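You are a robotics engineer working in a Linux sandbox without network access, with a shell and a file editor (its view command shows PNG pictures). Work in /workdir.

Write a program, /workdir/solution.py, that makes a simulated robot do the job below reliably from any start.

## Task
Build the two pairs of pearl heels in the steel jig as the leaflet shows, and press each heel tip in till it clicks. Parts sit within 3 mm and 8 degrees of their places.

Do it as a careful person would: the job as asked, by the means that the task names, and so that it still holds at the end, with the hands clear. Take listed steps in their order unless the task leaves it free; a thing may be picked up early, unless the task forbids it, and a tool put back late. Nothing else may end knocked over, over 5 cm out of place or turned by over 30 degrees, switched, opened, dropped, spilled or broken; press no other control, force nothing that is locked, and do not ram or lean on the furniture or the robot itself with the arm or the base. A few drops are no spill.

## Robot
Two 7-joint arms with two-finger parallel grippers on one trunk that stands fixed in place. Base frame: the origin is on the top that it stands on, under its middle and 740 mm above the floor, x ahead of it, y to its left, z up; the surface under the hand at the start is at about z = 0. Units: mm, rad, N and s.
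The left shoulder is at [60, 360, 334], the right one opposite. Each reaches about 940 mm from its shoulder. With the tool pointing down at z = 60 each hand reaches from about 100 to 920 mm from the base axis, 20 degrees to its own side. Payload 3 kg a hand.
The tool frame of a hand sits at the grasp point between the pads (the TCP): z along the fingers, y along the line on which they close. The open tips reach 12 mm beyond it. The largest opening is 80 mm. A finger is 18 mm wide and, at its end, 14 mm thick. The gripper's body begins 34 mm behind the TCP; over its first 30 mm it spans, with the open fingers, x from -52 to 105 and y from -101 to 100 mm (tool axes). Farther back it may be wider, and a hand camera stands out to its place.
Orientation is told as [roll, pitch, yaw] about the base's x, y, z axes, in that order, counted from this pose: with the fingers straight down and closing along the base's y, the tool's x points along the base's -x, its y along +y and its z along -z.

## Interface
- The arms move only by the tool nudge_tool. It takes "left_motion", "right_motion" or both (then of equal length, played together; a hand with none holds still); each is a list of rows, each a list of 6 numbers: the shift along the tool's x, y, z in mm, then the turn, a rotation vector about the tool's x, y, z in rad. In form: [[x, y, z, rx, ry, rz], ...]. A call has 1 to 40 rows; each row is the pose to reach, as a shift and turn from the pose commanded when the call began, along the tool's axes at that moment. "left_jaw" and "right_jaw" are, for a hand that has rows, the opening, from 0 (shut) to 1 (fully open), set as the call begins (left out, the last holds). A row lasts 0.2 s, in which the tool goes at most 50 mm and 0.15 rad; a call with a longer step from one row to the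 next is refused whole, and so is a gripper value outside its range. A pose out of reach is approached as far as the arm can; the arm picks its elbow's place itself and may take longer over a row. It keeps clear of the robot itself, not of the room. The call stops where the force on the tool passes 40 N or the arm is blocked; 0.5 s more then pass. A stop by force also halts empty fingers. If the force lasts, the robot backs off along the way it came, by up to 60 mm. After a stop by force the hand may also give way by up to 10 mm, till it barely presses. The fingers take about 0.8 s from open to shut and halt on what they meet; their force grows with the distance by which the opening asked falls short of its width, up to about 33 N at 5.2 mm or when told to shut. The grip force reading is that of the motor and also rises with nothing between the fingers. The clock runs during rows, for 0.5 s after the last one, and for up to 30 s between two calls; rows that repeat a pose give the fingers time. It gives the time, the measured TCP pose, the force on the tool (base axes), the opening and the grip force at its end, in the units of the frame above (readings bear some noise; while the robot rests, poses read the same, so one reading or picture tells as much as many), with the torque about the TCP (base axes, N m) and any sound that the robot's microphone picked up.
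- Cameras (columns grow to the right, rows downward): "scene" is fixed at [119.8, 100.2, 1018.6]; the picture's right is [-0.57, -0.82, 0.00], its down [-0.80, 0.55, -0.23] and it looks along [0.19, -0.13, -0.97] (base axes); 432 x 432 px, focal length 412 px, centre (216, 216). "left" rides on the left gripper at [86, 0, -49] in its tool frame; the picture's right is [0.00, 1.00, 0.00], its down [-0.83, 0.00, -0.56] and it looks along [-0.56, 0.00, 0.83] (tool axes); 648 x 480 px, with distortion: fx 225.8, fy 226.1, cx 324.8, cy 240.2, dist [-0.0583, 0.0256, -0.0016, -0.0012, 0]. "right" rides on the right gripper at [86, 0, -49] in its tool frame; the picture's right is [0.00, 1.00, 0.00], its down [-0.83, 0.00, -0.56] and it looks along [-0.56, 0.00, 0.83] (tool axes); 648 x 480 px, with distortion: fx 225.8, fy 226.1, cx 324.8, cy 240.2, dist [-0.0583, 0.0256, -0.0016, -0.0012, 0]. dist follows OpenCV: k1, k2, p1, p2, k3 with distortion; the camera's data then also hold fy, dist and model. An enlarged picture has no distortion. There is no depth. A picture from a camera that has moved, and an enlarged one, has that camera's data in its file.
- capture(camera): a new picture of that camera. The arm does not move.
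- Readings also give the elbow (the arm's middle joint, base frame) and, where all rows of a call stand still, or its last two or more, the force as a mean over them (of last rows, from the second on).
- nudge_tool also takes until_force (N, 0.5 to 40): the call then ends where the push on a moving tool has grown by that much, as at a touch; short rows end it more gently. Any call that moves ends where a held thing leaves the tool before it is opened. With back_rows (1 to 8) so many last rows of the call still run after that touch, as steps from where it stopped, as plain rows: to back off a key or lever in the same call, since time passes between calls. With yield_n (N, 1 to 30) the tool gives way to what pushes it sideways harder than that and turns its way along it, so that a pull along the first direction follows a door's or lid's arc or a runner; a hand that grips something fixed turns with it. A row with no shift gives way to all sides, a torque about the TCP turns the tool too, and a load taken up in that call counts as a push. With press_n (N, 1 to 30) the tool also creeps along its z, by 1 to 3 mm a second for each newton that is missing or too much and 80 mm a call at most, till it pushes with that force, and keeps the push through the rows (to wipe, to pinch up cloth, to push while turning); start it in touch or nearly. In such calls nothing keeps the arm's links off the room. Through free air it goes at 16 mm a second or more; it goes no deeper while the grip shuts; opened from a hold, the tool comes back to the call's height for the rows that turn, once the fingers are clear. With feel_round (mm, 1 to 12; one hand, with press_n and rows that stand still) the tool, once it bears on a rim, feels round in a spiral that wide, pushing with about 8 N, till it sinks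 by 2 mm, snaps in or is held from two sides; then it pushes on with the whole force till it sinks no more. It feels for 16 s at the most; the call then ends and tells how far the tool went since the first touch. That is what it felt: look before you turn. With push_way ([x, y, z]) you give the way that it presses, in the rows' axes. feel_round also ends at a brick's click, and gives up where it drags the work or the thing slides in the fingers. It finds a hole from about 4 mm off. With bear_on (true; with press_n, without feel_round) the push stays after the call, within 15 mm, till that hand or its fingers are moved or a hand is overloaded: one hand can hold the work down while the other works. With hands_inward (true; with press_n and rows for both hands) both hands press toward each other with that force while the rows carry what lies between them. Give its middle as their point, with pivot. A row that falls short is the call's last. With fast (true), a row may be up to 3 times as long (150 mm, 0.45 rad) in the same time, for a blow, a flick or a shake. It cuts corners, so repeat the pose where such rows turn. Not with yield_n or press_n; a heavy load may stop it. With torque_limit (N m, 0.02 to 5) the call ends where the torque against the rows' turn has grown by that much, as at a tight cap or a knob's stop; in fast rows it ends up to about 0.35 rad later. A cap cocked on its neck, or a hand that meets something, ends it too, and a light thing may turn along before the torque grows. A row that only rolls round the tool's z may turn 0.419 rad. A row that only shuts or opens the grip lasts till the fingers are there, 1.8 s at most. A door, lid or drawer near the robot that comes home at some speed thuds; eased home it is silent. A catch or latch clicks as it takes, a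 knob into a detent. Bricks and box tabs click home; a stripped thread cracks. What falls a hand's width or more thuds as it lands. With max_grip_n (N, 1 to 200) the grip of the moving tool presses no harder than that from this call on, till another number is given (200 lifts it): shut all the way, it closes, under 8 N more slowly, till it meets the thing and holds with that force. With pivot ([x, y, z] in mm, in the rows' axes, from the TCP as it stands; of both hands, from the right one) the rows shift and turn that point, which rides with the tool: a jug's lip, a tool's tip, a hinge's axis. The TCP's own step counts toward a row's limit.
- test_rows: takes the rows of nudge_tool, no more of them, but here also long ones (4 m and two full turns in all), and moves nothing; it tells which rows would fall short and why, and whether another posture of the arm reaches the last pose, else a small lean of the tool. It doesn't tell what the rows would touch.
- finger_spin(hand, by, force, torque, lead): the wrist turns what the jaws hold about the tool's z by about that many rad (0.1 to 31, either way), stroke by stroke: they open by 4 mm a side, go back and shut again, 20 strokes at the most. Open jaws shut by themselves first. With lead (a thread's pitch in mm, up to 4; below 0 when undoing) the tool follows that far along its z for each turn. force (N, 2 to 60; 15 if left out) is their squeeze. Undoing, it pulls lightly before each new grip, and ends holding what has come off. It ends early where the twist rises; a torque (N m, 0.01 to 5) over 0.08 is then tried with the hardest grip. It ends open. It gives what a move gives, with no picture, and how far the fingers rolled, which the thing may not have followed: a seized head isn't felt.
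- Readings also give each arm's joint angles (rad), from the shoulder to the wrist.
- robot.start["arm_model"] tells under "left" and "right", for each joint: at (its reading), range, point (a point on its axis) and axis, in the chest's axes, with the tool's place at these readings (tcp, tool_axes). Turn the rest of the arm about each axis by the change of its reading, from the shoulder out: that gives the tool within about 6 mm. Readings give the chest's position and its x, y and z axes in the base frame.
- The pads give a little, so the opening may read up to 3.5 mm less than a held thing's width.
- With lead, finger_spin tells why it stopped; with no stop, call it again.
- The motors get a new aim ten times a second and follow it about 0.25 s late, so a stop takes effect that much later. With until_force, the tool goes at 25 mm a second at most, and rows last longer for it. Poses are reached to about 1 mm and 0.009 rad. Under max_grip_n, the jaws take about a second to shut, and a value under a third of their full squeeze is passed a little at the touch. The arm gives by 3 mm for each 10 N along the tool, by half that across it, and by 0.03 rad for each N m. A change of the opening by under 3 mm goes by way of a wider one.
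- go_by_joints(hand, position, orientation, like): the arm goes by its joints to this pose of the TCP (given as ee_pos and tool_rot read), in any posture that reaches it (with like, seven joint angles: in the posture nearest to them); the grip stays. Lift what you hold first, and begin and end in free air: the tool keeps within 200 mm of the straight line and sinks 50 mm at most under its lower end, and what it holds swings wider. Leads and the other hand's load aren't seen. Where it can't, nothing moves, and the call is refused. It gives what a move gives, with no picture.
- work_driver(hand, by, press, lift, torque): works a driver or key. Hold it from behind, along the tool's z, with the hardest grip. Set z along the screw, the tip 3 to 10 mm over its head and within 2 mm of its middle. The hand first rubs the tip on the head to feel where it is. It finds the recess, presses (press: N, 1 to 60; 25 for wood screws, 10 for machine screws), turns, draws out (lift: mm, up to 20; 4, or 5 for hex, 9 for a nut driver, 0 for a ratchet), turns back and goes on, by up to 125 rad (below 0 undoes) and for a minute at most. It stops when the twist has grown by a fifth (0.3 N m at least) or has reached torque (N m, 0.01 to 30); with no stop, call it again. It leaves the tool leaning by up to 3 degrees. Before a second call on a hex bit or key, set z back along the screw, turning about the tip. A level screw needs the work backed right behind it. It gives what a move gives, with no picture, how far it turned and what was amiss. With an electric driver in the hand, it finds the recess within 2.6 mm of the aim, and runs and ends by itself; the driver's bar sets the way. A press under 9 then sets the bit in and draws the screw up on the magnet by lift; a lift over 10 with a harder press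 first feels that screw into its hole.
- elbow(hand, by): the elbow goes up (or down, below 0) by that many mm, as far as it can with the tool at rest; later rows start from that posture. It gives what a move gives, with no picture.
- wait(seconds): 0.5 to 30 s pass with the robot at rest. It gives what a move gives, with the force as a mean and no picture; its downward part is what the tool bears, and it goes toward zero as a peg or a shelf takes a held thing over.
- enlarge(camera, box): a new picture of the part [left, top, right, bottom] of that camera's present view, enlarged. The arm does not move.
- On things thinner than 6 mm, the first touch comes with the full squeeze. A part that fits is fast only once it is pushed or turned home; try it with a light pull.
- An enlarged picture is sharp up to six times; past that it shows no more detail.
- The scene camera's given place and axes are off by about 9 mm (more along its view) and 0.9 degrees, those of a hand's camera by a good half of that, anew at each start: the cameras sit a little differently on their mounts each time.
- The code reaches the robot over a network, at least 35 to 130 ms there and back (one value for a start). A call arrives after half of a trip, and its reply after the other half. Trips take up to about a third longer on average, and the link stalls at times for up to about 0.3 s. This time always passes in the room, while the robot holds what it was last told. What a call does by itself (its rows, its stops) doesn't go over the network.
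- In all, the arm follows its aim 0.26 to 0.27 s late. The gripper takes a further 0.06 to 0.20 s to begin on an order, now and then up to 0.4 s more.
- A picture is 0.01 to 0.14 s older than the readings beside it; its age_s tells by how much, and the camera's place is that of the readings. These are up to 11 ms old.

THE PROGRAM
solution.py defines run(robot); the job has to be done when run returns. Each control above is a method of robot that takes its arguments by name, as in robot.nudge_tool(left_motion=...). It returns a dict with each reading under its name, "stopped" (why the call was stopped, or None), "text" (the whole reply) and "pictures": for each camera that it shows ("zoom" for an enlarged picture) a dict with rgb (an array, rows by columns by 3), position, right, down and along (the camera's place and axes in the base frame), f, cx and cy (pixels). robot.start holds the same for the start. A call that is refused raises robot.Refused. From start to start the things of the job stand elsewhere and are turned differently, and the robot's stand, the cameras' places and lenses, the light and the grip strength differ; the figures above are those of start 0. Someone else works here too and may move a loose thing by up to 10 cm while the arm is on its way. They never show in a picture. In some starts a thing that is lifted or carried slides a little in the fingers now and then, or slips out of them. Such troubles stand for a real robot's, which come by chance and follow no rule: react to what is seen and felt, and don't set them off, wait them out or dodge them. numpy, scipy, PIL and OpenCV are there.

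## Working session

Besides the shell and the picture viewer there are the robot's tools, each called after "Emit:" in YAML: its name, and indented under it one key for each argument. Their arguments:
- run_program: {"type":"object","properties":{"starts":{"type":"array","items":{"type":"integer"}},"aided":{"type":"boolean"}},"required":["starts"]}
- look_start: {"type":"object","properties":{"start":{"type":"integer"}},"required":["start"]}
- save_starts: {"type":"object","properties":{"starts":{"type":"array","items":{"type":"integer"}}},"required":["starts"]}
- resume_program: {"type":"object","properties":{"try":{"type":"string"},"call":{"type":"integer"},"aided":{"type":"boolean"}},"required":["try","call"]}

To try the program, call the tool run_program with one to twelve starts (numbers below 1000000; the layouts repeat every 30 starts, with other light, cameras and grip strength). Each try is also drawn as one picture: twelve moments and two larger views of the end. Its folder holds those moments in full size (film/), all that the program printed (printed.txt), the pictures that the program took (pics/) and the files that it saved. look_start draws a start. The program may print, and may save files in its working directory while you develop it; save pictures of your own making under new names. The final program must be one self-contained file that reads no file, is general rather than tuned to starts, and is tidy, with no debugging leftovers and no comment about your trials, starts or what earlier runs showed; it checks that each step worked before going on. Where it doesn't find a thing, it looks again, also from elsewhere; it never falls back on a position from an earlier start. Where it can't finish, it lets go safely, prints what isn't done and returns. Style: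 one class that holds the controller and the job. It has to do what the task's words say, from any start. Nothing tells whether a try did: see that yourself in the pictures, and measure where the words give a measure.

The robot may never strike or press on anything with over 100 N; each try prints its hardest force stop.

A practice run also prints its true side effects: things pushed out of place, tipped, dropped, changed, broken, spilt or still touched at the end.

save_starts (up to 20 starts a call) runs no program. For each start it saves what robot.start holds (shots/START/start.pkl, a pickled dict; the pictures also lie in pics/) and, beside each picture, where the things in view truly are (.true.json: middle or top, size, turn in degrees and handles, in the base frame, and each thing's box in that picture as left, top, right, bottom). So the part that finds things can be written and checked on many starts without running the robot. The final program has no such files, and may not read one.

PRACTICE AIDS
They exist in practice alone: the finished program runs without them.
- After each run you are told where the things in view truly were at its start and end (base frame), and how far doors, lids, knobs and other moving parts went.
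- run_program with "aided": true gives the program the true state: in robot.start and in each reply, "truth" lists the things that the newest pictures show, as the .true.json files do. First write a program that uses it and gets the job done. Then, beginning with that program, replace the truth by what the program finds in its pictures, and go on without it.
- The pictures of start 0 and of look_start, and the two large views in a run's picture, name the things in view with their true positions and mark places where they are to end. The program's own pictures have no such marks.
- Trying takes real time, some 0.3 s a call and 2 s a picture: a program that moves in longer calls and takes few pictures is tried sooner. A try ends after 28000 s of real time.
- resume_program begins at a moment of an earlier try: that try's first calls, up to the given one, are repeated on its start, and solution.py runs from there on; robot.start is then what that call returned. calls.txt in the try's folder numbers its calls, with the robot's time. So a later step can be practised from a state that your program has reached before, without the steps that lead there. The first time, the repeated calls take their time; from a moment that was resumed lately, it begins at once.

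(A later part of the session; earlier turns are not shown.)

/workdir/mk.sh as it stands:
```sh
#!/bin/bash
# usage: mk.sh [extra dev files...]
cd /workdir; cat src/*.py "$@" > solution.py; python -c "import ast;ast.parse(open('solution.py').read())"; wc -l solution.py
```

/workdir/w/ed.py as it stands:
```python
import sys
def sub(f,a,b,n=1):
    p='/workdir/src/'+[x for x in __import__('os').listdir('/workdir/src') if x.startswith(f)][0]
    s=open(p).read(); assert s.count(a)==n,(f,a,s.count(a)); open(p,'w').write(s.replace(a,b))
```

```bash
cd /workdir; cat src/70_pick.py
```

```text
    # ------------------------------------------------------------ picking up

    def target(self, step):
        """Where a step's part is to end: in the jig, or on the tube of the block that stands there."""
        pose = self.jig @ frame((0, step.y, step.height))
        if step.kind not in ('block', 'keeper'):
            pose[:2, 3] = self.steps[POCKET_YS.index(step.y)].thing.pose[:2, 3]
        return pose

    def crowding(self, tools, ways, opening, without):
        """A cost for tool poses where the hand has little room on its way in; infinite where it has none."""
        balls = np.vstack([HAND_BALLS + (0, 0, 0, 2.5), finger_balls(opening)])
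        centres = carry(tools, balls[:, :3])
        ground = room_gaps([mat_solid(self.jig)], centres, balls[:, 3], 0, 2)
        solids = self.kit_solids(without) + surroundings(self.jig) + robot_feet(self.arms.values())
        path = centres + np.array([0, 12, 30, 60])[:, None, None, None] * np.reshape(ways, (-1, 1, 3))
        gaps = room_gaps(solids, path.reshape((-1,) + centres.shape[1:]), balls[:, 3], -40, 9).reshape(4, -1).min(0)
        return np.where((ground > 0.6) & (gaps > 1.2), 1.5 * (1 - gaps / 9) ** 2, np.inf)

    def best_placing(self, hand, step, thing, grip, near=None):
        """The best tool pose at which to put a held thing in its place, with its posture and cost."""
        tools = placings(step.kind, self.target(step), grip)
        released = shifted(tools, UP * (PIN_LENGTH / 2 if step.kind == 'tip' else 0))
        costs = self.crowding(released, UP, width_of(step.kind) + 8, thing)
        joints, lift = np.zeros((len(tools), 7)), UP * (HOVER - step.height - lowest_point(step.kind))
        clear = np.isfinite(costs)
        if clear.any():
            joints[clear], effort = self.postures(hand, tools[clear], PARKED, lift)
            costs[clear] += effort + (0 if near is None else 0.2 * joint_distance(joints[clear], near))
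        k = costs.argmin()
        return Record(tool=tools[k], hover=shifted(tools[k], lift), joints=joints[k], cost=costs[k])

    def clear_grasps(self, thing, anyhow=False):
        """For each direction of the hand, the best grasp of a part that has room; cheapest first.

        anyhow: the grasp need not suit the part's place, so a pearl may be held by any two sides.
        """
        if thing.kind == 'keeper':
            plans = keeper_grasps(thing, self.jig)
            for plan in plans:
                plan.cost += self.crowding(plan.tool[None], way_up(plan.tool), plan.opening, thing)[0]
            return sorted([plan for plan in plans if np.isfinite(plan.cost)], key=lambda plan: plan.cost)
        pose = frame(thing.pose[:3, 3]) if anyhow and thing.kind == 'pearl' else thing.pose
        waiting, best = grasps(thing.kind, pose, self.columns), {}
        while waiting:
            batch, waiting = waiting[:150], waiting[150:]
            tools = np.array([plan.tool for plan in batch])
            roomy, tight = (self.crowding(tools, way_up(tools), width_of(thing.kind) + play, thing) for play in (14, 6))
            for plan, wide, narrow in zip(batch, roomy, tight + 0.7):
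                plan.cost += min(wide, narrow)
                plan.opening = width_of(thing.kind) + (14 if wide <= narrow else 6)
                if plan.cost < best.get((plan.lean, plan.spin), NO_PLAN).cost:
                    best[plan.lean, plan.spin] = plan
            waiting = [plan for plan in waiting if plan.cost + 0.2 < best.get((plan.lean, plan.spin), NO_PLAN).cost]
        return sorted(best.values(), key=lambda plan: plan.cost)

    def best_grasp(self, hand, step, thing, plans):
        """Out of these grasps, the best for a hand that is to do the step, if one is given; None where none will do."""
        best, placing_costs = NO_PLAN, {}
        for first in range(0, len(plans), 48):
            batch = plans[first:first + 48]
            if batch[0].cost + 0.6 > best.cost:
                break
            tools = np.array([plan.tool for plan in batch])
            joints, effort = self.postures(hand, tools, PARKED, way_up(tools) * HOVER)
            costs = [plan.cost for plan in batch] + effort + 0.2 * joint_distance(joints, self.joints(hand))
            for k in np.argsort(costs)[:12]:
                plan = batch[k]
                key = plan.lean, plan.spin if thing.kind in ('block', 'keeper') else 0
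                if costs[k] < best.cost - 0.1 and key not in placing_costs:
                    grip = inverse(plan.tool) @ thing.pose
                    placing_costs[key] = self.best_placing(hand, step, thing, grip).cost if step else 0
                if costs[k] + placing_costs.get(key, np.inf) < best.cost:
                    best = Record(hand=hand, thing=thing, tool=plan.tool, opening=plan.opening, joints=joints[k],
                                  hover=shifted(plan.tool, way_up(plan.tool) * HOVER),
                                  cost=costs[k] + placing_costs[key])
        return best if np.isfinite(best.cost) else None

    def hover(self, hand, plan):
        """Bring the tool over a planned pose, and make sure that the arm can go down to it."""
        near = abs(plan.joints - self.joints(hand)).max() < 0.35 and self.stays_clear(hand, [plan.hover])
        arrived = self.glide(hand, plan.hover) is None if near else self.travel(hand, plan.joints, plan.hover)
        if not (arrived and self.stays_clear(hand, [plan.tool])):
            self.barred[hand].append(plan.tool)
            raise Setback(f'the {hand} hand does not get there that way')

    def choose_grasp(self, things, step):
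        """The best grasp of any of these things, preferring the hand that is at work."""
        plans = []
        choices = [(thing, self.clear_grasps(thing, step is None)) for thing in things]
        for hand in sorted(self.mat, key=lambda one: one != self.hand):
            for thing, clear in choices:
                extra = 1.0 * (hand != self.hand) + 20 * max(0.5 - thing.trust, 0) + 1.5 * thing.tries
                reach = max(np.linalg.norm(pose[:3, 3] - self.arms[hand].base)
                            for pose in [thing.pose] + ([self.target(step)] if step else []))
                if clear and reach < 860 and all(plan.cost > clear[0].cost + extra + 0.6 for plan in plans):
                    plan = self.best_grasp(hand, step, thing, clear)
                    if plan:
                        plan.cost += extra
                        plans.append(plan)
        return min(plans, key=lambda plan: plan.cost, default=None)

    def find_again(self, hand, known):
        """Measure a part anew from where the hand is."""
        thing = self.examine(hand, middle_of(known.kind, known.pose), 12, (known.kind,), known.supports)
        if thing is None or thing.trust < SURE:
            self.forget([known, thing])
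            raise Setback(f'the {known.colour} {known.kind} is no longer there')
        return thing

    def take(self, things, step=None):
        """Pick up one of these parts, in a way that suits the step if one is given. Tells whether there was a way."""
        plan = self.choose_grasp(things, step)
        if plan is None:
            return False
        hand, known = plan.hand, plan.thing
        name = f'the {known.colour} {known.kind}'
        self.use(hand)
        self.hover(hand, plan)
        known.tries += 1
        middle = middle_of(known.kind, known.pose)
        self.scan(hand, middle, 130)
        thing = self.find_again(hand, known)
        for _ in range(3):
            flat_side = unit(thing.pose[:3, :3] @ (-0.6, 0, 0.4) + 0.7 * UP)
            if step and not thing.turn_known and self.stand_over(hand, middle, 200, flat_side, spread=0.45):
                thing = self.find_again(hand, thing)
        plan = self.best_grasp(hand, step, thing, self.clear_grasps(thing, step is None))
        if plan is None or thing.colour != known.colour:
            raise Setback(f'{name} is not as it seemed')
        way = way_up(plan.tool)
        self.hover(hand, plan)
        if self.glide(hand, shifted(plan.tool, way * 45), 5, plan.opening, until_force=10):
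            raise Setback(f'the way down to {name} is not free')
        before = middle_of(thing.kind, thing.pose)
        view = self.look(hand, before, VIEW_RADIUS[thing.kind])
        thing.pose = refit([thing.view, view], thing)
        if support(view, thing.kind, thing.pose, 0.8) < 0.13:
            self.forget([thing])
            raise Setback(f'{name} has moved')
        self.close_on(hand, shifted(plan.tool, middle_of(thing.kind, thing.pose) - before), way, width_of(thing.kind))
        self.lift(hand, thing, way)
        return True

    def close_on(self, hand, tool, way, width):
        """Go down to a grasp pose and shut the fingers on something of that width."""
        self.glide(hand, self.approach(hand, tool, way, (22, 14, 7)), 2, until_force=5)
        if np.linalg.norm(self.tool(hand)[:3, 3] - tool[:3, 3]) > 3:
            raise Setback('the fingers met something')
        opening = self.opening(hand)
        stopped = self.set_fingers(hand, 0)
        if stopped or self.reading[f'{hand}_finger_force'] < 5 or not -5.8 < self.opening(hand) - width < 2.5:
            self.set_fingers(hand, opening)
            raise Setback('the fingers missed')

    def lift(self, hand, thing, way):
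        self.held, thing.grip = thing, inverse(self.tool(hand)) @ thing.pose
        thing.width, thing.grip_known, thing.setbacks = self.opening(hand), True, 0
        thing.grip[1, 3] -= middle_of(thing.kind, thing.grip)[1]
        start = self.aim[hand]
        if self.nudge(hand, [shifted(start, way * rise) for rise in np.r_[2, 5, 10, np.linspace(18, HOVER, 7)]]):
            raise Setback(f'the {thing.kind} does not come free')

    def free_places(self, thing):
        """Tool poses at which a held part could be set down, and what speaks against each."""
        if thing.kind == 'keeper':
            tools = placings('keeper', self.jig @ frame((KEEPER_EDGE + 2, 0, SPACER_TOP + KEEPER_HALF[2])), thing.grip)
            return tools, np.zeros(len(tools))
        grid = np.array([(x, y, MAT_TOP) for x in range(-120, 101, 20) for y in range(-340, 341, 20)], float)
        spots = carry(self.jig, grid)
        room = room_gaps(self.kit_solids(), spots[:, None] + UP * 6, np.zeros(1), -100, 80)
        reach = np.min([abs(np.linalg.norm(spots - self.arms[hand].base, axis=1) - 480) for hand in self.mat], 0)
        journey = np.linalg.norm(spots - self.tool(self.hand)[:3, 3], axis=1)
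        costs = np.maximum(80 - room, 0) / 12 + journey / 400 + (abs(grid[:, 0]) + reach) / 200
        some = np.argsort(costs)[:48:3]
        tools = frame(spots[some])[:, None] @ resting_tools(thing.kind, thing.grip)
        return tools.reshape(-1, 4, 4), np.repeat(costs[some], tools.shape[1])

    def set_down(self):
        """Put the held thing down where there is room, so that it can be taken anew."""
        hand, thing = self.hand, self.held
        tools, costs = self.free_places(thing)
        costs += self.crowding(tools, UP, width_of(thing.kind) + 9, thing)
        k = self.travel_to_best(hand, shifted(tools, UP * HOVER), costs + self.postures(hand, tools)[1])
        if k is None:
            raise Setback(f'there is no room to put the {thing.kind} down')
        if not self.glide(hand, shifted(tools[k], UP * 20), 5, until_force=8):
            self.glide(hand, shifted(tools[k], -UP * (3 if thing.grip_known else 15)), 1.5, until_force=4)
        self.held = None
        self.forget([thing])
        self.set_fingers(hand, self.opening(hand) + 10)
        self.rise(hand)
        if thing.kind != 'keeper':
            self.take_stock(tools[k][:3, 3])

    def best_drag(self, hand, thing):
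        """The best way for a fingertip to draw a part along the ground, to where it has more room."""
        middle, mat = middle_of(thing.kind, thing.pose), [mat_solid(self.jig)]
        ground = ground_height(mat, middle[None])[0]
        shifts = spins(24)[:, :3, 0] * DRAG
        track = middle + shifts[:, None] * np.linspace(1 / 3, 1, 3)[:, None]
        gaps = [room_gaps(self.kit_solids(thing), track[:, k:], np.zeros(3 - k), -100, 60) - radius_of(thing.kind)
                for k in (0, 2)]
        room = np.minimum(gaps[1] + 10, np.linalg.norm(track[:, 2:, :2] - self.columns[:, :2], axis=2).min(1) - 125)
        room[(gaps[0] < 0) | (ground_height(mat, track[:, 2]) != ground)] = -np.inf
        top = thing.pose[2, 3] + resting_height(thing.kind, -thing.pose[None, :3, 2])[0]
        tools = fingertip_poses(np.r_[middle[:2], top])
        tools = tools[hull_gaps(tools, self.columns) > LEAST_GAP]
        best = NO_PLAN
        for way in np.argsort(-room)[:4 * bool(len(tools))]:
            ends = shifted(tools, shifts[way])
            costs = sum(self.crowding(one, UP, WIDE_OPEN, thing) for one in (tools, ends)) + max(35 - room[way], 0) / 3
            clear = np.flatnonzero(np.isfinite(costs))
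            if len(clear):
                joints, effort = self.postures(hand, tools[clear], PARKED, UP * HOVER)
                costs = costs[clear] + np.maximum(effort, self.postures(hand, ends[clear], PARKED, UP * HOVER)[1])
                if costs.min() < best.cost:
                    tool = tools[clear[costs.argmin()]]
                    best = Record(hand=hand, thing=thing, tool=tool, hover=shifted(tool, UP * HOVER), shift=shifts[way],
                                  joints=joints[costs.argmin()], cost=costs.min())
        return best

    def drag(self, things):
        """Draw one of these parts out of its corner, with a fingertip pressed lightly on it."""
        plan = min((self.best_drag(hand, thing) for hand in self.mat for thing in things), key=lambda plan: plan.cost)
        if not np.isfinite(plan.cost):
            raise Setback(f'there is no way to take the {things[0].colour} {things[0].kind}')
        hand, known = plan.hand, plan.thing
        self.use(hand)
        self.hover(hand, plan)
        self.set_fingers(hand, WIDE_OPEN)
        thing = self.find_again(hand, known)
        tool = shifted(plan.tool, (middle_of(thing.kind, thing.pose) - middle_of(known.kind, known.pose)) * (1, 1, 0))
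        self.forget([thing])
        if not self.glide(hand, shifted(tool, UP * 25), 5, until_force=8):
            self.glide(hand, shifted(self.approach(hand, tool, UP, (14, 8, 4)), -UP * 3), 1.2, until_force=3)
            start = self.aim[hand]
            self.bear_down(hand, [start] * 4 + list(line_of_poses(start, shifted(start, plan.shift), 2)), 4)
        self.rise(hand)
        self.take_stock(thing.pose[:3, 3])

    def shift_part(self, things):
        """Move one of these parts to a free spot, or else a part that crowds them."""
        middles = np.array([middle_of(thing.kind, thing.pose) for thing in things])
        neighbours = [thing for thing in self.loose() if thing.kind in SHAPES
                      and 1 < np.linalg.norm(middles - middle_of(thing.kind, thing.pose), axis=1).min() < 90]
        if self.take(things) or self.take(neighbours):
            self.set_down()
        else:
            self.drag(things)

    def study_keeper(self, hand, keeper):
        """Measure the lying keeper's pose from where the hand is."""
        view = self.look(hand, keeper.pose[:3, 3], 130)
        found = fit_keeper(view, keeper.pose, keeper.pose, (3, 2) + FINE, 1.4)
        if found is None:
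            raise Setback('the keeper has moved')
        keeper.pose = found.pose

    def draw_keeper(self, hand, keeper, goal):
        """Bring the keeper to where a hand can take it across; it is pinched between its middle holes."""
        height = max(9, MAT_TOP + 14 - keeper.pose[2, 3])
        tools = keeper.pose @ frame(UP * height) @ spins(2) @ frame(rotation=TOOL_DOWN)
        k = self.travel_to_best(hand, shifted(tools, UP * HOVER), self.crowding(tools, UP, 44, keeper))
        if k is None:
            raise Setback('the keeper cannot be reached')
        grip = inverse(tools[k]) @ keeper.pose
        self.set_fingers(hand, 44)
        self.study_keeper(hand, keeper)
        self.close_on(hand, keeper.pose @ inverse(grip), UP, KEEPER_WEB)
        far = abs((keeper.pose - goal)[:3, 3] / (30, 20, 2)).max() > 1
        if far or angle_between(keeper.pose[:3, 2], UP) > 0.03 or abs(keeper.pose[:3, 1] @ goal[:3, 0]) > 0.02:
            self.lift(hand, keeper, UP)
            return self.set_down()
        for _ in range(2):
            rest = (goal - self.tool(hand) @ grip)[:3, 3] * (1, 1, 0)
            self.glide(hand, shifted(self.aim[hand], rest), 3, until_force=15)
        keeper.pose = shifted(keeper.pose, (self.tool(hand) @ grip - keeper.pose)[:3, 3] * (1, 1, 0))
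        self.set_fingers(hand, 44)
        self.glide(hand, shifted(self.aim[hand], UP * HOVER), 12)
        self.study_keeper(hand, keeper)

    def fetch_keeper(self, step):
        """Take the keeper; or else clear the way for that by one move."""
        reach = {hand: np.linalg.norm(self.jig[:3, 3] - self.arms[hand].base) for hand in self.mat}
        self.use(min(reach, key=lambda hand: abs(reach[hand] - 450) - 100 * (hand == self.hand)))
        keeper = self.find_keeper(self.hand)
        self.scan(self.hand, keeper.pose[:3, 3], 200)
        plan = self.choose_grasp([keeper], step)
        if plan is None:
            goal = self.jig @ frame((KEEPER_EDGE, 0, SPACER_TOP + KEEPER_HALF[2]))
            balls = np.vstack([balls_of('keeper'), [(-x, 0, z, 10) for x in (38, 46) for z in (4, 18)]])
            centres = carry(goal[None], balls[:, :3])
            in_the_way = [thing for thing in self.loose() if thing.kind in SHAPES
                          and room_gaps(solids_of(thing.kind, thing.pose), centres, balls[:, 3])[0] < 1]
            if in_the_way:
                return self.shift_part(in_the_way)
            self.draw_keeper(self.hand, keeper, goal)
            plan = self.choose_grasp(self.loose('keeper'), step)
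        if plan:
            hand, grip = plan.hand, inverse(plan.tool) @ keeper.pose
            self.use(hand)
            self.hover(hand, plan)
            self.set_fingers(hand, plan.opening)
            self.study_keeper(hand, keeper)
            self.close_on(hand, keeper.pose @ inverse(grip), way_up(plan.tool), width_of('keeper'))
            self.lift(hand, keeper, way_up(plan.tool))

    def fetch(self, step):
        """Take a part for the step; or else move one so that it can be taken."""
        sort = step.kind, step.colour
        if sort in self.missing() and not self.loose(*sort):
            self.take_stock()
        strays = [thing for thing in self.loose() if thing.kind in SHAPES
                  and (abs(middle_of(thing.kind, inverse(self.jig) @ thing.pose)[:2]) < (50, 160)).all()]
        things = [thing for thing in strays or self.loose() if (thing.kind, thing.colour) == sort]
        if strays and not things:
            return self.shift_part(strays)
        if step.kind == 'keeper':
            return self.fetch_keeper(step)
        if not things:
            step.vain_searches += 1
            raise Setback(f'no {step.colour} {step.kind} is found')
        step.vain_searches = 0
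        if not self.take(things, step) and not self.look_closer(things):
            self.shift_part(things)
```

```bash
cd /workdir; sed -n 354,372p runs/031_start17/log.txt | cut -c1-230; echo; sed -n 458,480p runs/031_start17/log.txt | cut -c1-230; echo; sed -n 276,300p runs/031_start5/log.txt | cut -c1-200; echo;  sed -n 300,318p runs/031_start15/log.txt | cut -c1-200
```

```text
== CHECKPOINT 543 fetch silver ring cpu 60
  544 go r t 647 [229.8, -360.0, 558.8] [0.0, 0.005, -0.002] F [0.2, 0.5, -0.3] w 80.0 0.1   
  545 go l t 650 [486.4, 326.7, 132.1] [0.002, 0.005, -0.019] F [0.2, 0.5, 0.0] w 79.6 0.0   
  551 nu l t 652 [486.3, 326.9, 132.1] [0.002, 0.0, 0.014] F [0.6, -0.3, 0.4] w 79.6 0.0   
  553 nu l t 656 [487.3, 325.8, 66.7] [0.002, 0.0, 0.014] F [0.5, 0.5, 0.4] w 38.6 0.0 {'until_force': 10, 'left_jaw': 0.49}  
  555 nu l t 657 [486.5, 326.4, 43.7] [0.002, 0.0, 0.014] F [0.4, 0.3, -0.2] w 38.6 0.1 {'until_force': 8}  
  556 nu l t 658 [485.4, 326.8, 37.6] [0.002, 0.0, 0.014] F [-0.8, 0.5, 0.5] w 38.6 0.1 {'until_force': 8}  
  557 nu l t 660 [485.5, 326.8, 29.7] [0.002, 0.0, 0.014] F [-0.3, -0.2, -0.3] w 38.6 0.1 {'until_force': 8}  
  558 nu l t 661 [486.4, 327.0, 24.1] [0.002, 0.0, 0.014] F [-0.5, -0.2, -0.5] w 38.6 0.0 {'until_force': 5}  
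  559 nu l t 662 [486.4, 327.1, 24.1] [0.002, 0.0, 0.014] F [-0.6, 0.5, 0.0] w 23.1 44.2 {'left_jaw': 0.0}  
  560 nu l t 665 [487.2, 326.9, 135.4] [0.002, 0.0, 0.014] F [-0.1, -0.5, -1.0] w 23.1 43.8   
  561 go l t 667 [401.7, -25.1, 127.2] [0.003, 0.007, -0.869] F [-1.7, -2.1, -0.1] w 0.2 34.1  stopped (left hand): the held thing left the tool {'heard': 'thud'}
SETBACK the ring has slipped
  562 nu l t 669 [403.4, -22.9, 151.1] [0.004, 0.007, -0.861] F [0.6, 0.2, -0.1] w 0.2 33.9   
  563 nu l t 670 [403.4, -23.0, 151.0] [0.004, 0.007, -0.861] F [0.4, -0.2, 0.2] w 79.4 0.1 {'left_jaw': 1.0}  
  564 go l t 672 [431.7, -80.2, 272.9] [-0.012, 0.397, -1.049] F [-0.2, -0.5, -0.7] w 79.4 0.0   
  568 go l t 676 [435.5, -163.4, 272.8] [-0.012, 0.398, -1.049] F [0.2, 0.1, -0.1] w 79.4 0.0   
  571 go l t 679 [458.9, 83.7, 273.0] [-0.011, 0.4, -0.523] F [-0.2, 0.7, -0.2] w 79.4 0.2   
== CHECKPOINT 575 fetch silver ring cpu 66

  707 nu l t 832 [349.4, 32.8, 124.7] [-0.003, 0.003, -1.044] F [-0.1, -0.2, -0.4] w 0.0 33.4   
  708 nu l t 834 [349.3, 33.8, 150.1] [-0.003, 0.002, -1.044] F [-0.8, 0.2, 0.5] w 0.0 33.3   
  709 nu l t 835 [349.3, 33.8, 149.9] [-0.003, 0.003, -1.044] F [0.2, 0.1, -0.6] w 79.8 0.0 {'left_jaw': 1.0}  
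== CHECKPOINT 709 done cpu 80
== CHECKPOINT 709 fetch black tip cpu 80
  711 nu l t 838 [184.3, 29.6, 140.7] [-0.005, 0.263, -1.04] F [0.4, 0.3, -0.3] w 79.8 0.0   
  716 nu l t 840 [185.1, 28.5, 141.7] [-0.005, 0.263, -1.075] F [0.1, 0.6, 0.2] w 79.8 0.1   
  718 nu l t 844 [184.3, 27.4, 77.5] [-0.005, 0.263, -1.075] F [0.1, 0.2, 0.2] w 31.6 0.0 {'until_force': 10, 'left_jaw': 0.4}  
  720 nu l t 846 [184.9, 27.6, 54.8] [-0.005, 0.263, -1.075] F [-0.3, -0.7, -0.6] w 31.6 0.1 {'until_force': 8}  
  721 nu l t 847 [185.3, 26.2, 46.7] [-0.005, 0.263, -1.075] F [-0.5, 0.6, 0.0] w 31.6 0.0 {'until_force': 8}  
  722 nu l t 848 [185.7, 26.7, 38.7] [-0.005, 0.263, -1.075] F [-0.5, 0.1, 0.1] w 31.6 0.0 {'until_force': 8}  
  723 nu l t 850 [185.4, 26.3, 30.1] [-0.005, 0.263, -1.075] F [0.6, 0.1, 0.1] w 31.6 0.1 {'until_force': 5}  
  724 nu l t 851 [185.4, 26.2, 30.2] [-0.005, 0.263, -1.075] F [0.1, -0.1, 0.4] w 16.8 44.4 {'left_jaw': 0.0}  
  725 nu l t 854 [186.6, 26.3, 140.6] [-0.005, 0.262, -1.075] F [0.2, 0.7, -0.8] w 0.0 34.5   
SETBACK the tip has slipped
  726 nu l t 854 [186.8, 26.3, 140.4] [-0.005, 0.263, -1.075] F [-0.1, -0.5, -0.4] w 0.0 33.6  stopped in row 1 (left hand): the held thing left the tool 
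  727 nu l t 856 [186.8, 26.3, 140.3] [-0.005, 0.263, -1.075] F [0.6, 0.2, 0.1] w 79.8 0.0 {'left_jaw': 1.0}  
  728 go l t 858 [216.1, -28.3, 272.8] [-0.011, 0.394, -1.049] F [0.3, -0.2, 0.1] w 79.8 0.1   
== CHECKPOINT 730 fetch black tip cpu 82
  731 go l t 861 [186.0, 28.1, 142.2] [-0.002, 0.26, -1.046] F [-0.4, -0.3, 0.1] w 79.8 0.1   
  736 nu l t 863 [186.1, 29.1, 142.3] [-0.002, 0.262, -1.063] F [-0.4, 0.1, -0.3] w 79.8 0.1   
  738 nu l t 866 [184.9, 27.4, 76.8] [0.0, 0.264, -1.063] F [-0.4, 0.7, 0.2] w 32.4 0.1 {'until_force': 10, 'left_jaw': 0.4}  
  740 nu l t 868 [186.0, 27.8, 53.3] [0.0, 0.264, -1.063] F [0.3, -0.4, -0.5] w 32.4 0.1 {'until_force': 8}  

  425 nu r t 508 [352.6, -80.5, 60.3] [0.023, -0.447, -2.144] F [0.5, -0.5, -0.3] w 39.2 0.0 {'right_jaw': 0.49}  
  426 nu r t 509 [351.9, -80.9, 104.6] [0.023, -0.447, -2.144] F [0.2, -0.1, -0.4] w 39.2 0.1   
  428 nu r t 511 [351.7, -80.0, 151.0] [0.023, -0.445, -2.144] F [-0.5, -0.2, 1.0] w 39.2 0.1   
  429 nu r t 512 [351.8, -80.1, 150.8] [0.023, -0.447, -2.143] F [0.7, 0.4, 0.2] w 79.7 0.0 {'right_jaw': 1.0}  
== CHECKPOINT 429 done cpu 55
== CHECKPOINT 429 fetch white pearl cpu 55
  430 go r t 515 [175.2, 180.8, 133.1] [0.0, -0.002, -1.834] F [0.2, -0.3, 0.1] w 79.7 0.0   
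SETBACK the white pearl is no longer there
  435 nu r t 519 [174.5, 180.8, 149.9] [0.0, -0.002, -1.834] F [0.7, -0.3, -0.3] w 79.7 0.1   
  436 go r t 523 [402.3, 179.9, 243.1] [-0.004, -0.001, 1.307] F [0.7, 0.0, 0.8] w 79.7 0.1   
  437 go r t 525 [224.5, 212.4, 267.7] [0.011, 0.402, 0.527] F [-1.0, 0.0, 0.1] w 79.7 0.0   
  441 go r t 529 [210.5, 148.0, 267.6] [0.014, 0.401, 0.529] F [-0.3, -0.1, 0.2] w 79.7 0.0   
== CHECKPOINT 443 fetch white pearl cpu 59
  444 go r t 534 [155.5, -29.3, 122.7] [-0.001, -0.003, 2.634] F [0.0, 0.8, 0.2] w 79.7 0.1   
  454 nu r t 540 [156.0, -28.4, 122.7] [-0.002, -0.004, 2.866] F [-0.2, 0.6, 1.4] w 79.7 0.0   
  456 nu r t 543 [155.8, -29.4, 57.6] [-0.002, -0.004, 2.864] F [0.5, 0.0, 0.4] w 43.6 0.0 {'until_force': 10, 'right_jaw': 0.55}  
SETBACK the white pearl has moved
  458 nu r t 545 [155.2, -30.6, 149.8] [-0.002, -0.004, 2.862] F [0.6, 0.9, 0.2] w 43.6 0.0   
  459 nu r t 547 [155.2, -30.4, 149.7] [-0.002, -0.004, 2.864] F [0.3, 0.7, 0.0] w 79.7 0.0 {'right_jaw': 1.0}  
  460 go r t 549 [155.0, 63.7, 301.4] [0.0, -0.002, 1.873] F [-0.1, -0.8, 0.0] w 79.7 0.0   
  461 go r t 550 [152.2, 29.1, 267.6] [0.012, 0.395, 1.571] F [-0.5, -0.3, -0.7] w 79.7 0.1   
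== CHECKPOINT 464 fetch white pearl cpu 65
  465 go r t 555 [104.1, 65.7, 129.0] [-0.372, 0.843, -0.377] F [0.1, -0.9, 0.1] w 79.7 0.1   
  472 nu r t 559 [102.8, 66.0, 130.3] [-0.368, 0.845, -0.373] F [0.1, 0.7, 0.0] w 79.7 0.0   
  474 nu r t 562 [101.0, 50.5, 66.8] [-0.368, 0.845, -0.373] F [0.6, -0.2, -0.1] w 43.5 0.1 {'until_force': 10, 'right_jaw': 0.55}  

  473 nu r t 558 [351.2, 91.7, 104.1] [-0.002, -0.269, -2.166] F [0.8, -0.1, 0.0] w 28.2 41.3 {'until_force': 8}  
  474 nu r t 559 [351.7, 92.0, 101.3] [-0.002, -0.269, -2.166] F [-0.4, 0.7, 0.7] w 28.2 41.0 {'until_force': 8}  
  475 nu r t 560 [352.5, 92.2, 99.9] [-0.002, -0.269, -2.166] F [-0.5, 0.2, -0.6] w 28.2 41.2 {'until_force': 8}  
  476 nu r t 562 [353.1, 92.0, 91.1] [-0.002, -0.269, -2.166] F [-0.8, -0.8, 0.1] w 28.2 41.1 {'until_force': 4.0}  
  477 nu r t 565 [352.0, 92.1, 69.6] [-0.002, -0.267, -2.166] F [1.4, -0.6, 3.1] w 28.2 41.2 {'until_force': 7}  
  478 nu r t 566 [351.6, 91.7, 68.0] [0.005, -0.274, -2.168] F [0.5, -0.3, -0.7] w 39.5 0.1 {'right_jaw': 0.49}  
  479 nu r t 568 [351.8, 91.1, 113.6] [0.005, -0.272, -2.168] F [0.0, 0.5, 0.6] w 39.5 0.0   
  481 nu r t 569 [352.9, 92.1, 149.2] [0.005, -0.274, -2.168] F [-0.1, 0.4, -1.6] w 39.5 0.1   
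  482 nu r t 571 [352.8, 92.2, 149.0] [0.005, -0.274, -2.168] F [0.1, 0.1, -0.3] w 79.8 0.0 {'right_jaw': 1.0}  
== CHECKPOINT 482 done cpu 61
== CHECKPOINT 482 fetch white pearl cpu 61
  483 go r t 577 [119.0, 59.2, 130.2] [-0.227, 0.698, -0.654] F [-0.1, 0.2, -1.1] w 79.8 0.1   
SETBACK the white pearl is not as it seemed
  488 nu r t 580 [120.2, 62.0, 149.9] [-0.225, 0.698, -0.654] F [0.0, 0.3, 0.5] w 79.8 0.0   
== CHECKPOINT 488 fetch white pearl cpu 63
  489 go r t 586 [322.4, 335.9, 165.5] [-0.002, 0.002, -3.136] F [-0.1, 0.8, 0.3] w 79.8 0.0   
  490 go r t 588 [362.8, 470.5, 105.7] [-0.095, 0.592, -2.152] F [-0.1, 0.0, 0.4] w 79.8 0.1   
== CHECKPOINT 494 fetch white pearl cpu 66
  495 go r t 593 [273.9, 279.5, 233.9] [0.002, 0.003, -2.131] F [0.6, -0.1, -0.6] w 79.8 0.0   
```

```bash
cd /workdir; cat src/80_place.py src/90_job.py
```

```text
    # ------------------------------------------------------------ putting in place

    def study_load(self, hand):
        """Measure how the held thing sits in the fingers."""
        thing, tool = self.held, self.tool(hand)
        expected = tool @ thing.grip
        point = carry(tool, np.array([(45, 0, 8)]))[0] if thing.kind == 'keeper' else middle_of(thing.kind, expected)
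        view = self.look(hand, point, 60 if thing.kind == 'keeper' else VIEW_RADIUS[thing.kind])
        lean = (0.02 if thing.kind in ('block', 'tip') else 0.1, 0.1)
        if hides_lean(view.pose[:3, 3], thing.kind, expected):
            lean = 0.001
        slides = [shifted(expected, UP * slide) for slide in (0, -3, -6)]
        spin = 0 if shows_turn(view, thing.kind, expected) else 0.002
        pose, share = refine(view, MODELS[thing.kind], slides, held_near(expected, (3, 1, 3), lean, spin, tool[:3, 1]))
        grip = inverse(tool) @ pose
        if share < 0.35:
            thing.grip_known = False
            raise Setback(f'the {thing.kind} does not sit in the fingers as it should')
        thing.grip = grip

    def study_seat(self, hand, step):
        """Where the step's part has to go, as the hand's camera sees the jig, or the keeper and the tube."""
        target = self.target(step)
        if step.kind == 'keeper':
            return target
        kind, base = ('jig', self.jig) if step.kind == 'block' else ('keeper', self.steps[4].thing.pose)
        view = self.look(hand, carry(self.jig, np.array([(0, step.y, POCKET_RIM if kind == 'jig' else 60)]))[0], 75)
        pose, share = refine(view, MODELS[kind], base, held_near(base, 1, 0.001, 0.002), (2,) + FINE)
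        error = (pose - base)[:3, 3] * (share > 0.35)
        if step.kind == 'block':
            return shifted(target, error)
        block = shifted(self.steps[POCKET_YS.index(step.y)].thing.pose, error)
        model = model_above('block', TUBE_TOP - 0.5 - min(step.entry, 15) * (step.kind != 'tip'))
        pose, share = refine(view, model, block, held_near(block, (1, 1, 0.02), 0.0002, 0.001), FINE)
        return shifted(target, error + (pose - block)[:3, 3] * (share > 0.4))

    def insert(self, hand, step, tool):
        """Lower the held thing into its seat, trying lightly round where it meets the rim. Tells whether it is in."""
        key = carry(self.held.grip, UP[None] * lowest_point(step.kind))[0]
        inside, through = max(step.entry - 1.9, step.entry / 2), max(step.entry - 5, -1)

        def offset(pose):
            return (self.tool(hand) - pose)[:3] @ np.r_[key, 1]

        aim = self.approach(hand, tool, UP, step.entry + np.array([11, 8, 5, 2.5]), key)
        for count in range(PECKS):
            aside = 0.3 * np.sqrt(count) * np.array([np.cos(2.4 * count), np.sin(2.4 * count), 0])
            heights = np.r_[step.entry + 2.5, np.arange(step.entry + 2.5, through, -1.2), through]
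            self.nudge(hand, [shifted(aim, aside + UP * height) for height in heights], until_force=4 + count / 5)
            if offset(tool)[2] < inside:
                break
            aim = shifted(aim, (aside - offset(tool)) * (1, 1, 0) / (count + 4))
        else:
            self.bear_down(hand, [self.aim[hand]] * 2, 6, feel_round=2)
            if offset(tool)[2] > inside or np.linalg.norm(offset(tool)[:2]) > 3:
                return False
        play = {'block': 0.8, 'tip': 7.0}.get(step.kind, 2.5)
        for force in (7, 12):
            if offset(tool)[2] > play:
                self.glide(hand, shifted(self.aim[hand], -UP * (offset(tool)[2] + 1)), 2.5, until_force=force)
        return -3 < offset(tool)[2] < play + 1.5

    def put(self, step):
        """Bring the held thing to its place and let go."""
        hand, thing = self.hand, self.held
        for studied in (False, True):
            plan = self.best_placing(hand, step, thing, thing.grip, self.joints(hand))
            if not np.isfinite(plan.cost):
                raise Setback(f'the {step.kind} cannot be put in as it is held')
            self.hover(hand, plan)
            if not studied:
                self.study_load(hand)

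        def tool_for(target):
            if step.kind in ('block', 'keeper'):
                return max(placings(step.kind, target, thing.grip), key=lambda tool: tool[:3, 1] @ plan.tool[:3, 1])
            return spun_toward(target, (plan.tool @ thing.grip)[:3, 1]) @ inverse(thing.grip)

        for _ in range(2):
            if self.glide(hand, shifted(tool_for(self.target(step)), UP * (step.entry + 15)), 5, until_force=8):
                raise Setback(f'the way down for the {step.kind} is not free')
            self.study_load(hand)
            if self.insert(hand, step, tool_for(self.study_seat(hand, step))):
                self.held = None
                self.forget([thing])
                self.set_fingers(hand, width_of(step.kind) + 9)
                self.glide(hand, shifted(self.aim[hand], UP * (100 if step.kind == 'keeper' else 45)), 12)
                return
        thing.grip_known = False
        raise Setback(f'the {step.kind} does not go in')

    def seen_in_place(self, hand, step):
        """Whether the hand's camera shows the step's part in its place; a tip may still stand proud."""
        target = self.target(step)
        view = self.look(hand, middle_of(step.kind, target), VIEW_RADIUS[step.kind] + 5)
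        model = model_above('block', 3) if step.kind == 'block' else MODELS[step.kind]
        starts = [shifted(target, UP * rise) for rise in ((0, 3, 6) if step.kind in ('tip', 'keeper') else (0, 2))]
        pose, share = refine(view, model, starts, held_near(target, (0.5, 0.5, 5), 0.05, 0.05))
        shift, lean = (pose - target)[:3, 3], angle_between(pose[:3, 2], UP)
        return (share > 0.38 and not hides_lean(view.pose[:3, 3], step.kind, target)
                and np.linalg.norm(shift[:2]) < 2.8 and -2.8 < shift[2] < (8 if step.kind == 'tip' else 2.5)
                and lean < (0.035 if step.kind in ('block', 'keeper') else 0.12))

    def confirm(self, step, from_here):
        """Look whether the step's part is in its place, if need be from several sides, and note it there."""
        hand, target = self.hand, self.target(step)
        seen = from_here and self.seen_in_place(hand, step)
        self.rise(hand)
        middle, distance = middle_of(step.kind, target), 280 if step.kind == 'keeper' else 170
        for side in ((-0.7, 0.2, 1), (-0.2, -0.6, 1)):
            seen = seen or (self.stand_over(hand, middle, distance, side) and self.seen_in_place(hand, step))
        if seen:
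            step.thing = Record(kind=step.kind, colour=step.colour, pose=target, placed=True, trust=1.0)
            self.forget(self.loose('keeper') if step.kind == 'keeper' else [])
            self.things.append(step.thing)
        return seen

    def press(self, step):
        """Press a tip with the shut fingers till it clicks home."""
        hand = self.hand
        tools = self.target(step) @ frame(UP * (SHAPES['tip'].top + 12)) @ spins(12) @ frame(rotation=TOOL_DOWN)
        k = self.travel_to_best(hand, shifted(tools, UP * 45), self.postures(hand, tools)[1])
        if k is None:
            raise Setback('the tip cannot be reached')
        self.set_fingers(hand, 0)
        for force in (20, 28, 36):
            aim = self.approach(hand, tools[k], UP, (20, 15, 11))
            self.glide(hand, shifted(aim, -UP * 14), 1.2, until_force=force)
            clicked, rest = 'snap' in self.reading.get('heard', ''), (self.tool(hand) - tools[k])[2, 3]
            self.glide(hand, shifted(aim, UP * 22), 6)
            if rest < -3:
                self.forget([step.thing])
                step.thing = None
                raise Setback('the tip has fallen off')
            if rest < (2.5 if clicked else 1.2 * (force > 30)):
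                step.done = True
                return self.rise(hand)
        raise Setback('the tip does not click home')

    # ------------------------------------------------------------ the job

    def jig_guesses(self):
        """Where the jig seems to be: to the scene camera, as the arms stand and with both parked, then to the hands."""
        picture = self.reading['pictures']['scene']
        yield spot_jig(make_view(picture, camera_pose(picture)))[1]
        for hand in HANDS:
            self.use(hand)
        picture = self.robot.capture(camera='scene')['pictures']['scene']
        yield spot_jig(make_view(picture, camera_pose(picture)))[1]
        for hand, y in zip(HANDS, (200, -200)):
            self.use(hand)
            if self.stand_over(hand, np.array([350, y, 0]), 480):
                yield spot_jig(self.look(hand, np.array([350, y, 0]), 450))[1]

    def get_ready(self):
        """Find the jig, calibrate the hands' cameras on it and take stock of the bench."""
        for self.jig in self.jig_guesses():
            for hand in HANDS:
                self.rise(hand, 380)
            for hand in HANDS[::-1 if self.jig[1, 3] > 0 else 1]:
                self.use(hand)
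                self.calibrate(hand)
            if self.mat:
                self.use(self.hand if self.hand in self.mat else next(iter(self.mat)))
                self.find_keeper(self.hand)
                return self.take_stock()
        raise Setback('the jig is not found')

    def attempt(self, step):
        """Go on with a step from where it stands."""
        if self.held and (self.held.kind, self.held.colour) != (step.kind, step.colour):
            self.set_down()
        if step.thing is None and self.held is None:
            self.fetch(step)
        if self.held:
            self.put(step)
            if not self.confirm(step, True):
                raise Setback(f'the {step.colour} {step.kind} is not seen in its place')
        if step.thing and step.kind == 'tip':
            self.press(step)
        step.done = step.thing is not None

    def recover(self, step, afresh):
        """After a setback: get the hand clear, put down what it holds badly, and look for whatever has gone astray.

        afresh: no earlier finding of a loose part is trusted any more.
        """
        hand, place = self.hand, self.tool(self.hand)[:3, 3]
        if self.held and self.opening(hand) < 2:
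            self.forget([self.held])
            self.held = None
        self.rise(hand)
        if self.held:
            self.held.setbacks += 1
            if self.held.setbacks < 2 and self.held.grip_known and not afresh:
                return
            self.set_down()
        near_seat = np.linalg.norm((place - self.target(step)[:3, 3])[:2]) < 60
        if step.thing is None and (near_seat or afresh):
            self.confirm(step, False)
        if afresh:
            self.forget([thing for thing in self.loose() if thing.kind in SHAPES])
        self.take_stock(place)

    def carry_out(self, step):
        """Work at a step till it is done; a setback is followed by a new attempt."""
        setback, self.barred = None, {hand: [] for hand in HANDS}
        for count in range(ATTEMPTS):
            try:
                if setback:
                    self.recover(step, count % 5 == 0 or step.vain_searches > 0)
                setback = None
                self.attempt(step)
            except self.troubles as trouble:
                setback = trouble
                print(f'Setback: {trouble}.')
            if step.done or step.vain_searches == SEARCHES:
                break
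        if not step.done:
            raise Setback(f'the {step.colour} {step.kind} could not be put in')

    def stand_clear(self):
        """Put down whatever is held and park the arms."""
        try:
            if self.hand:
                self.rise(self.hand)
            if self.held:
                self.set_down()
            for hand in sorted(HANDS, key=lambda one: one == self.hand):
                self.use(hand)
        except self.troubles as trouble:
            print(f'The hands are not quite clear: {trouble}.')

    def build(self):
        try:
            self.get_ready()
            for step in self.steps:
                self.carry_out(step)
        except self.troubles as trouble:
            print(f'Stopped: {trouble}.')
        self.stand_clear()
        left = [f'{step.colour} {step.kind}' for step in self.steps if not step.done]
        print(f'Not done: {", ".join(left)}.' if left
              else 'Both pairs of heels are built, and all four tips are pressed home.')


def run(robot):
    HeelBuilder(robot).build()
```

```bash
cd /workdir; ./mk.sh; python w/lint.py; awk 'length>120{print FILENAME": "FNR}' solution.py; grep -nE "open\(|pickle|log\(|checkpoint|truth|start [0-9]|TODO|debug" solution.py | head; grep -n "#" solution.py | grep -v "# ---" | head -40; sed -n 1,75p solution.py; cp solution.py w/final_v2.py; rm -rf src_v2; cp -r src src_v2
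```

```text
2245 solution.py
unused top {'run'}
undefined top z
undefined top kind
undefined top shape
undefined top x
undefined top y
unused methods ['__init__']
stored never loaded set()
record fields never loaded {'owner'}
290:        tone = 50 * np.log(view.rgb.astype(np.float32) + 45)
502:    red, green, blue = np.moveaxis(np.log(np.asarray(rgb, np.float32) + 12), -1, 0)
662:    """The best of a few start poses that are near the truth, drawn onto a picture, and the share that it explains."""
30:# Where along the jig the camera aims, the hand's yaw from the arm's heading, and the side that it looks from.
34:# The kit. The jig's frame lies on the table, under the middle of the row of pockets; y runs along the row.
44:# Turned parts, with z along the axis. outer, bore: (z, radius). flat: how far from the axis the -x side is cut.
45:# rims: (radius, z, fillet, rise of the two faces' normals, shows as a crease, polarity).
46:# flanks: (radius, z, rise of the normal, length). grip: the stretch of the axis that the pads take hold of.
47:# floor: the fingers stay above this z. righting: up to this lean of the grip, setting the part down rights it.
165:# A model maps eye positions (h, 3), given in the thing's frame, to its contour: points (h, n, 3),
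166:# unit directions across the contour, a mask of those in sight, and for each point its polarity
167:# (+1 brighter along that direction, -1 darker, 0 either) and the length of contour it stands for.
844:# The robot is modelled by balls (x, y, z, radius), the room by boxes and upright cylinders.
"""Build two pairs of pearl heels in the steel jig, in the order of the leaflet.

Lengths are in mm. A pose is a 4 x 4 matrix in the base frame. Things are found by fitting their
contours to enlarged pictures of the hand cameras, which are first calibrated on the jig.
"""
import heapq
from functools import partial
from types import SimpleNamespace as Record

import cv2
import numpy as np
from scipy import sparse
from scipy.spatial.transform import Rotation

HANDS = ('left', 'right')
UP = np.array([0.0, 0.0, 1.0])
TOOL_DOWN = np.diag([-1.0, 1.0, -1.0])
CAMERA_PLACE = np.array([86.0, 0.0, -49.0])
WRIST, WIDE_OPEN, HOVER, DRAG = 207.0, 80.0, 110.0, 45.0
PARKED = np.array([0.0, -1.1, 0.0, 2.3, 0.0, 1.95, 0.0])
JOINT_WEIGHTS = np.array([1.0, 1.0, 0.8, 0.8, 0.5, 0.5, 0.35])
RAY_STEPS = np.array([0.8, 1.6, 3, 5, 7.5, 10, 14, 19, 25, 32, 40])
FINE = (1.2, 0.8, 0.5, 0.35)
SURE, ATTEMPTS, SEARCHES, PECKS, LEAST_GAP = 0.44, 20, 2, 16, -1.0
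SURVEY_FIELDS = np.array([(-190, -337, 10), (55, -337, 10), (55, -112, 10), (-190, -112, 10),
                          (-190, 112, 10), (55, 112, 10), (55, 337, 10), (-190, 337, 10)], float)
SURVEY_SIDES = ((0, 0, 1), (-0.1, 0, 1), (-0.3, 0.5, 1), (-0.3, -0.5, 1))
NO_PLAN = Record(cost=np.inf)
VIEW_RADIUS = {'block': 45, 'keeper': 110, 'ring': 22, 'pearl': 24, 'tip': 22}
# Where along the jig the camera aims, the hand's yaw from the arm's heading, and the side that it looks from.
CALIBRATION_VIEWS = ((0, 0.0, (-0.6, 0, 1)), (90, 1.5, (0, 0.2, 1)), (-90, 1.0, (-0.2, 0, 1)),
                     (90, -0.5, (0.1, 0, 1)), (-90, -1.4, (0, 0.2, 1)), (0, -2.3, (-0.3, -0.2, 1)))

# The kit. The jig's frame lies on the table, under the middle of the row of pockets; y runs along the row.
MAT_TOP, POCKET_FLOOR, POCKET_RIM, POST_SHOULDER, POST_TOP = 9.0, 19.8, 22.2, 34.0, 46.0
MAT_HALF = np.array([170.0, 420.0])
POCKET_YS, POST_Y = (87.0, 29.0, -29.0, -87.0), 132.0
POCKET_RADIUS, POCKET_FLAT = 22.5, 18.3
KEEPER_HALF, KEEPER_WEB, KEEPER_EDGE, SPACER_TOP = np.array([26.0, 146.0, 4.0]), 25.0, 98.5, 21.0
SHOULDER, TUBE_TOP, PIN_LENGTH = 26.0, 60.0, 11.9
KIT = {('block', 'pink'): 2, ('block', 'silver'): 2, ('ring', 'gold'): 2, ('ring', 'silver'): 2,
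       ('pearl', 'white'): 2, ('pearl', 'grey'): 2, ('tip', 'black'): 4}

# Turned parts, with z along the axis. outer, bore: (z, radius). flat: how far from the axis the -x side is cut.
# rims: (radius, z, fillet, rise of the two faces' normals, shows as a crease, polarity).
# flanks: (radius, z, rise of the normal, length). grip: the stretch of the axis that the pads take hold of.
# floor: the fingers stay above this z. righting: up to this lean of the grip, setting the part down rights it.
SHAPES = {
    'block': Record(
        flat=17.6, ball=0, righting=1.5, width=8.0, grip=(37.0, 55.0), floor=29.0, bottom=0.0, top=60.0, middle=20.0,
        outer=[(0, 21.4), (8, 21.1), (12, 18), (16, 15.2), (20, 13.3), (25.9, 11.7), (26, 4), (60, 3.8)],
        bore=[(50, -1), (57, 1.6), (60, 2.5)],
        rims=[(21.7, 0.2, 0.2, -90, 0, 0, 0), (18.1, 6.6, 3.8, 0, 40, 0, 0), (12.0, 25.9, 0, 15, 90, 1, 0),
              (3.45, 60.1, 0, 35, 90, 1, 0), (2.5, 60.1, 0, 90, 150, 1, -1), (3.97, 59.2, 0, 0, 35, 0, 0)],
        flanks=[(21.9, z, 0, 2) for z in (2, 4, 6)] + [(3.97, z, 0, 2.5) for z in np.arange(28, 59, 2.5)]),
    'ring': Record(
        flat=99, ball=0, righting=2.5, width=25.0, grip=(-3.7, 3.7), floor=-3.0, bottom=-3.75, top=3.75, middle=0.0,
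        outer=[(-3.7, 10), (-2.8, 12.5), (2.8, 12.5), (3.7, 10)],
        bore=[(-3.7, 5.2), (-2.9, 4.4), (2.9, 4.4), (3.7, 5.2)],
        rims=[(12.05, 2.8, 0.5, -30, 80, 0, 0), (12.05, -2.8, 0.5, -80, 30, 0, 0),
              (12.55, 3.0, 0, -90, 0, 1, 0), (12.55, -3.0, 0, 0, 90, 1, 0),
              (5.17, 3.7, 0, 90, 135, 1, 0), (4.38, 2.9, 0, 135, 180, 1, 0),
              (5.17, -3.7, 0, -90, -135, 1, 0), (4.38, -2.9, 0, -135, -180, 1, 0)],
        flanks=[]),
    'pearl': Record(
        flat=99, ball=14.98, righting=2.5, width=30.0, grip=(-5.0, 5.0), floor=-12.0,
        bottom=-13.0, top=13.0, middle=0.0,
        outer=[(z, np.sqrt(15 ** 2 - z ** 2) - 0.1) for z in np.linspace(-13, 13, 15)],
        bore=[(-13, 5.2), (-12.2, 4.4), (12.2, 4.4), (13, 5.2)],
        rims=[(5.17, 13.0, 0, 90, 135, 1, 0), (4.38, 12.2, 0, 135, 180, 1, -1), (7.2, 13.0, 0, 60, 90, 0, 0),
              (5.17, -13.0, 0, -90, -135, 1, 0), (4.38, -12.2, 0, -135, -180, 1, -1), (7.2, -13.0, 0, -90, -60, 0, 0)],
        flanks=[]),
    'tip': Record(
        flat=99, ball=0, righting=2.5, width=18.0, grip=(-5.5, 5.5), floor=-9.5, bottom=-17.4, top=6.0, middle=0.0,
        outer=[(-17.4, 1.6), (-5.5, 1.6), (-5.4, 8.7), (6, 8.7)], bore=[(0, -1)],
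```

```bash
cd /workdir; cat > w/p.py <<'E'
from ed import sub
sub('30', "The best of a few start poses that are near the truth, drawn onto a picture, and the share that it explains.", "The best of a few nearly right poses, drawn onto a picture, and the share that it explains.")
E
cd w && python p.py; cd ..; grep -n "nearly right" src/*.py; ./mk.sh; cp solution.py w/final_v2.py; rm -rf src_v2; cp -r src src_v2; md5sum solution.py
```

```text
src/30_detect.py:117:    """The best of a few nearly right poses, drawn onto a picture, and the share that it explains."""
2245 solution.py
79613ca5250298b0eacac7c5319f0b48  solution.py
```

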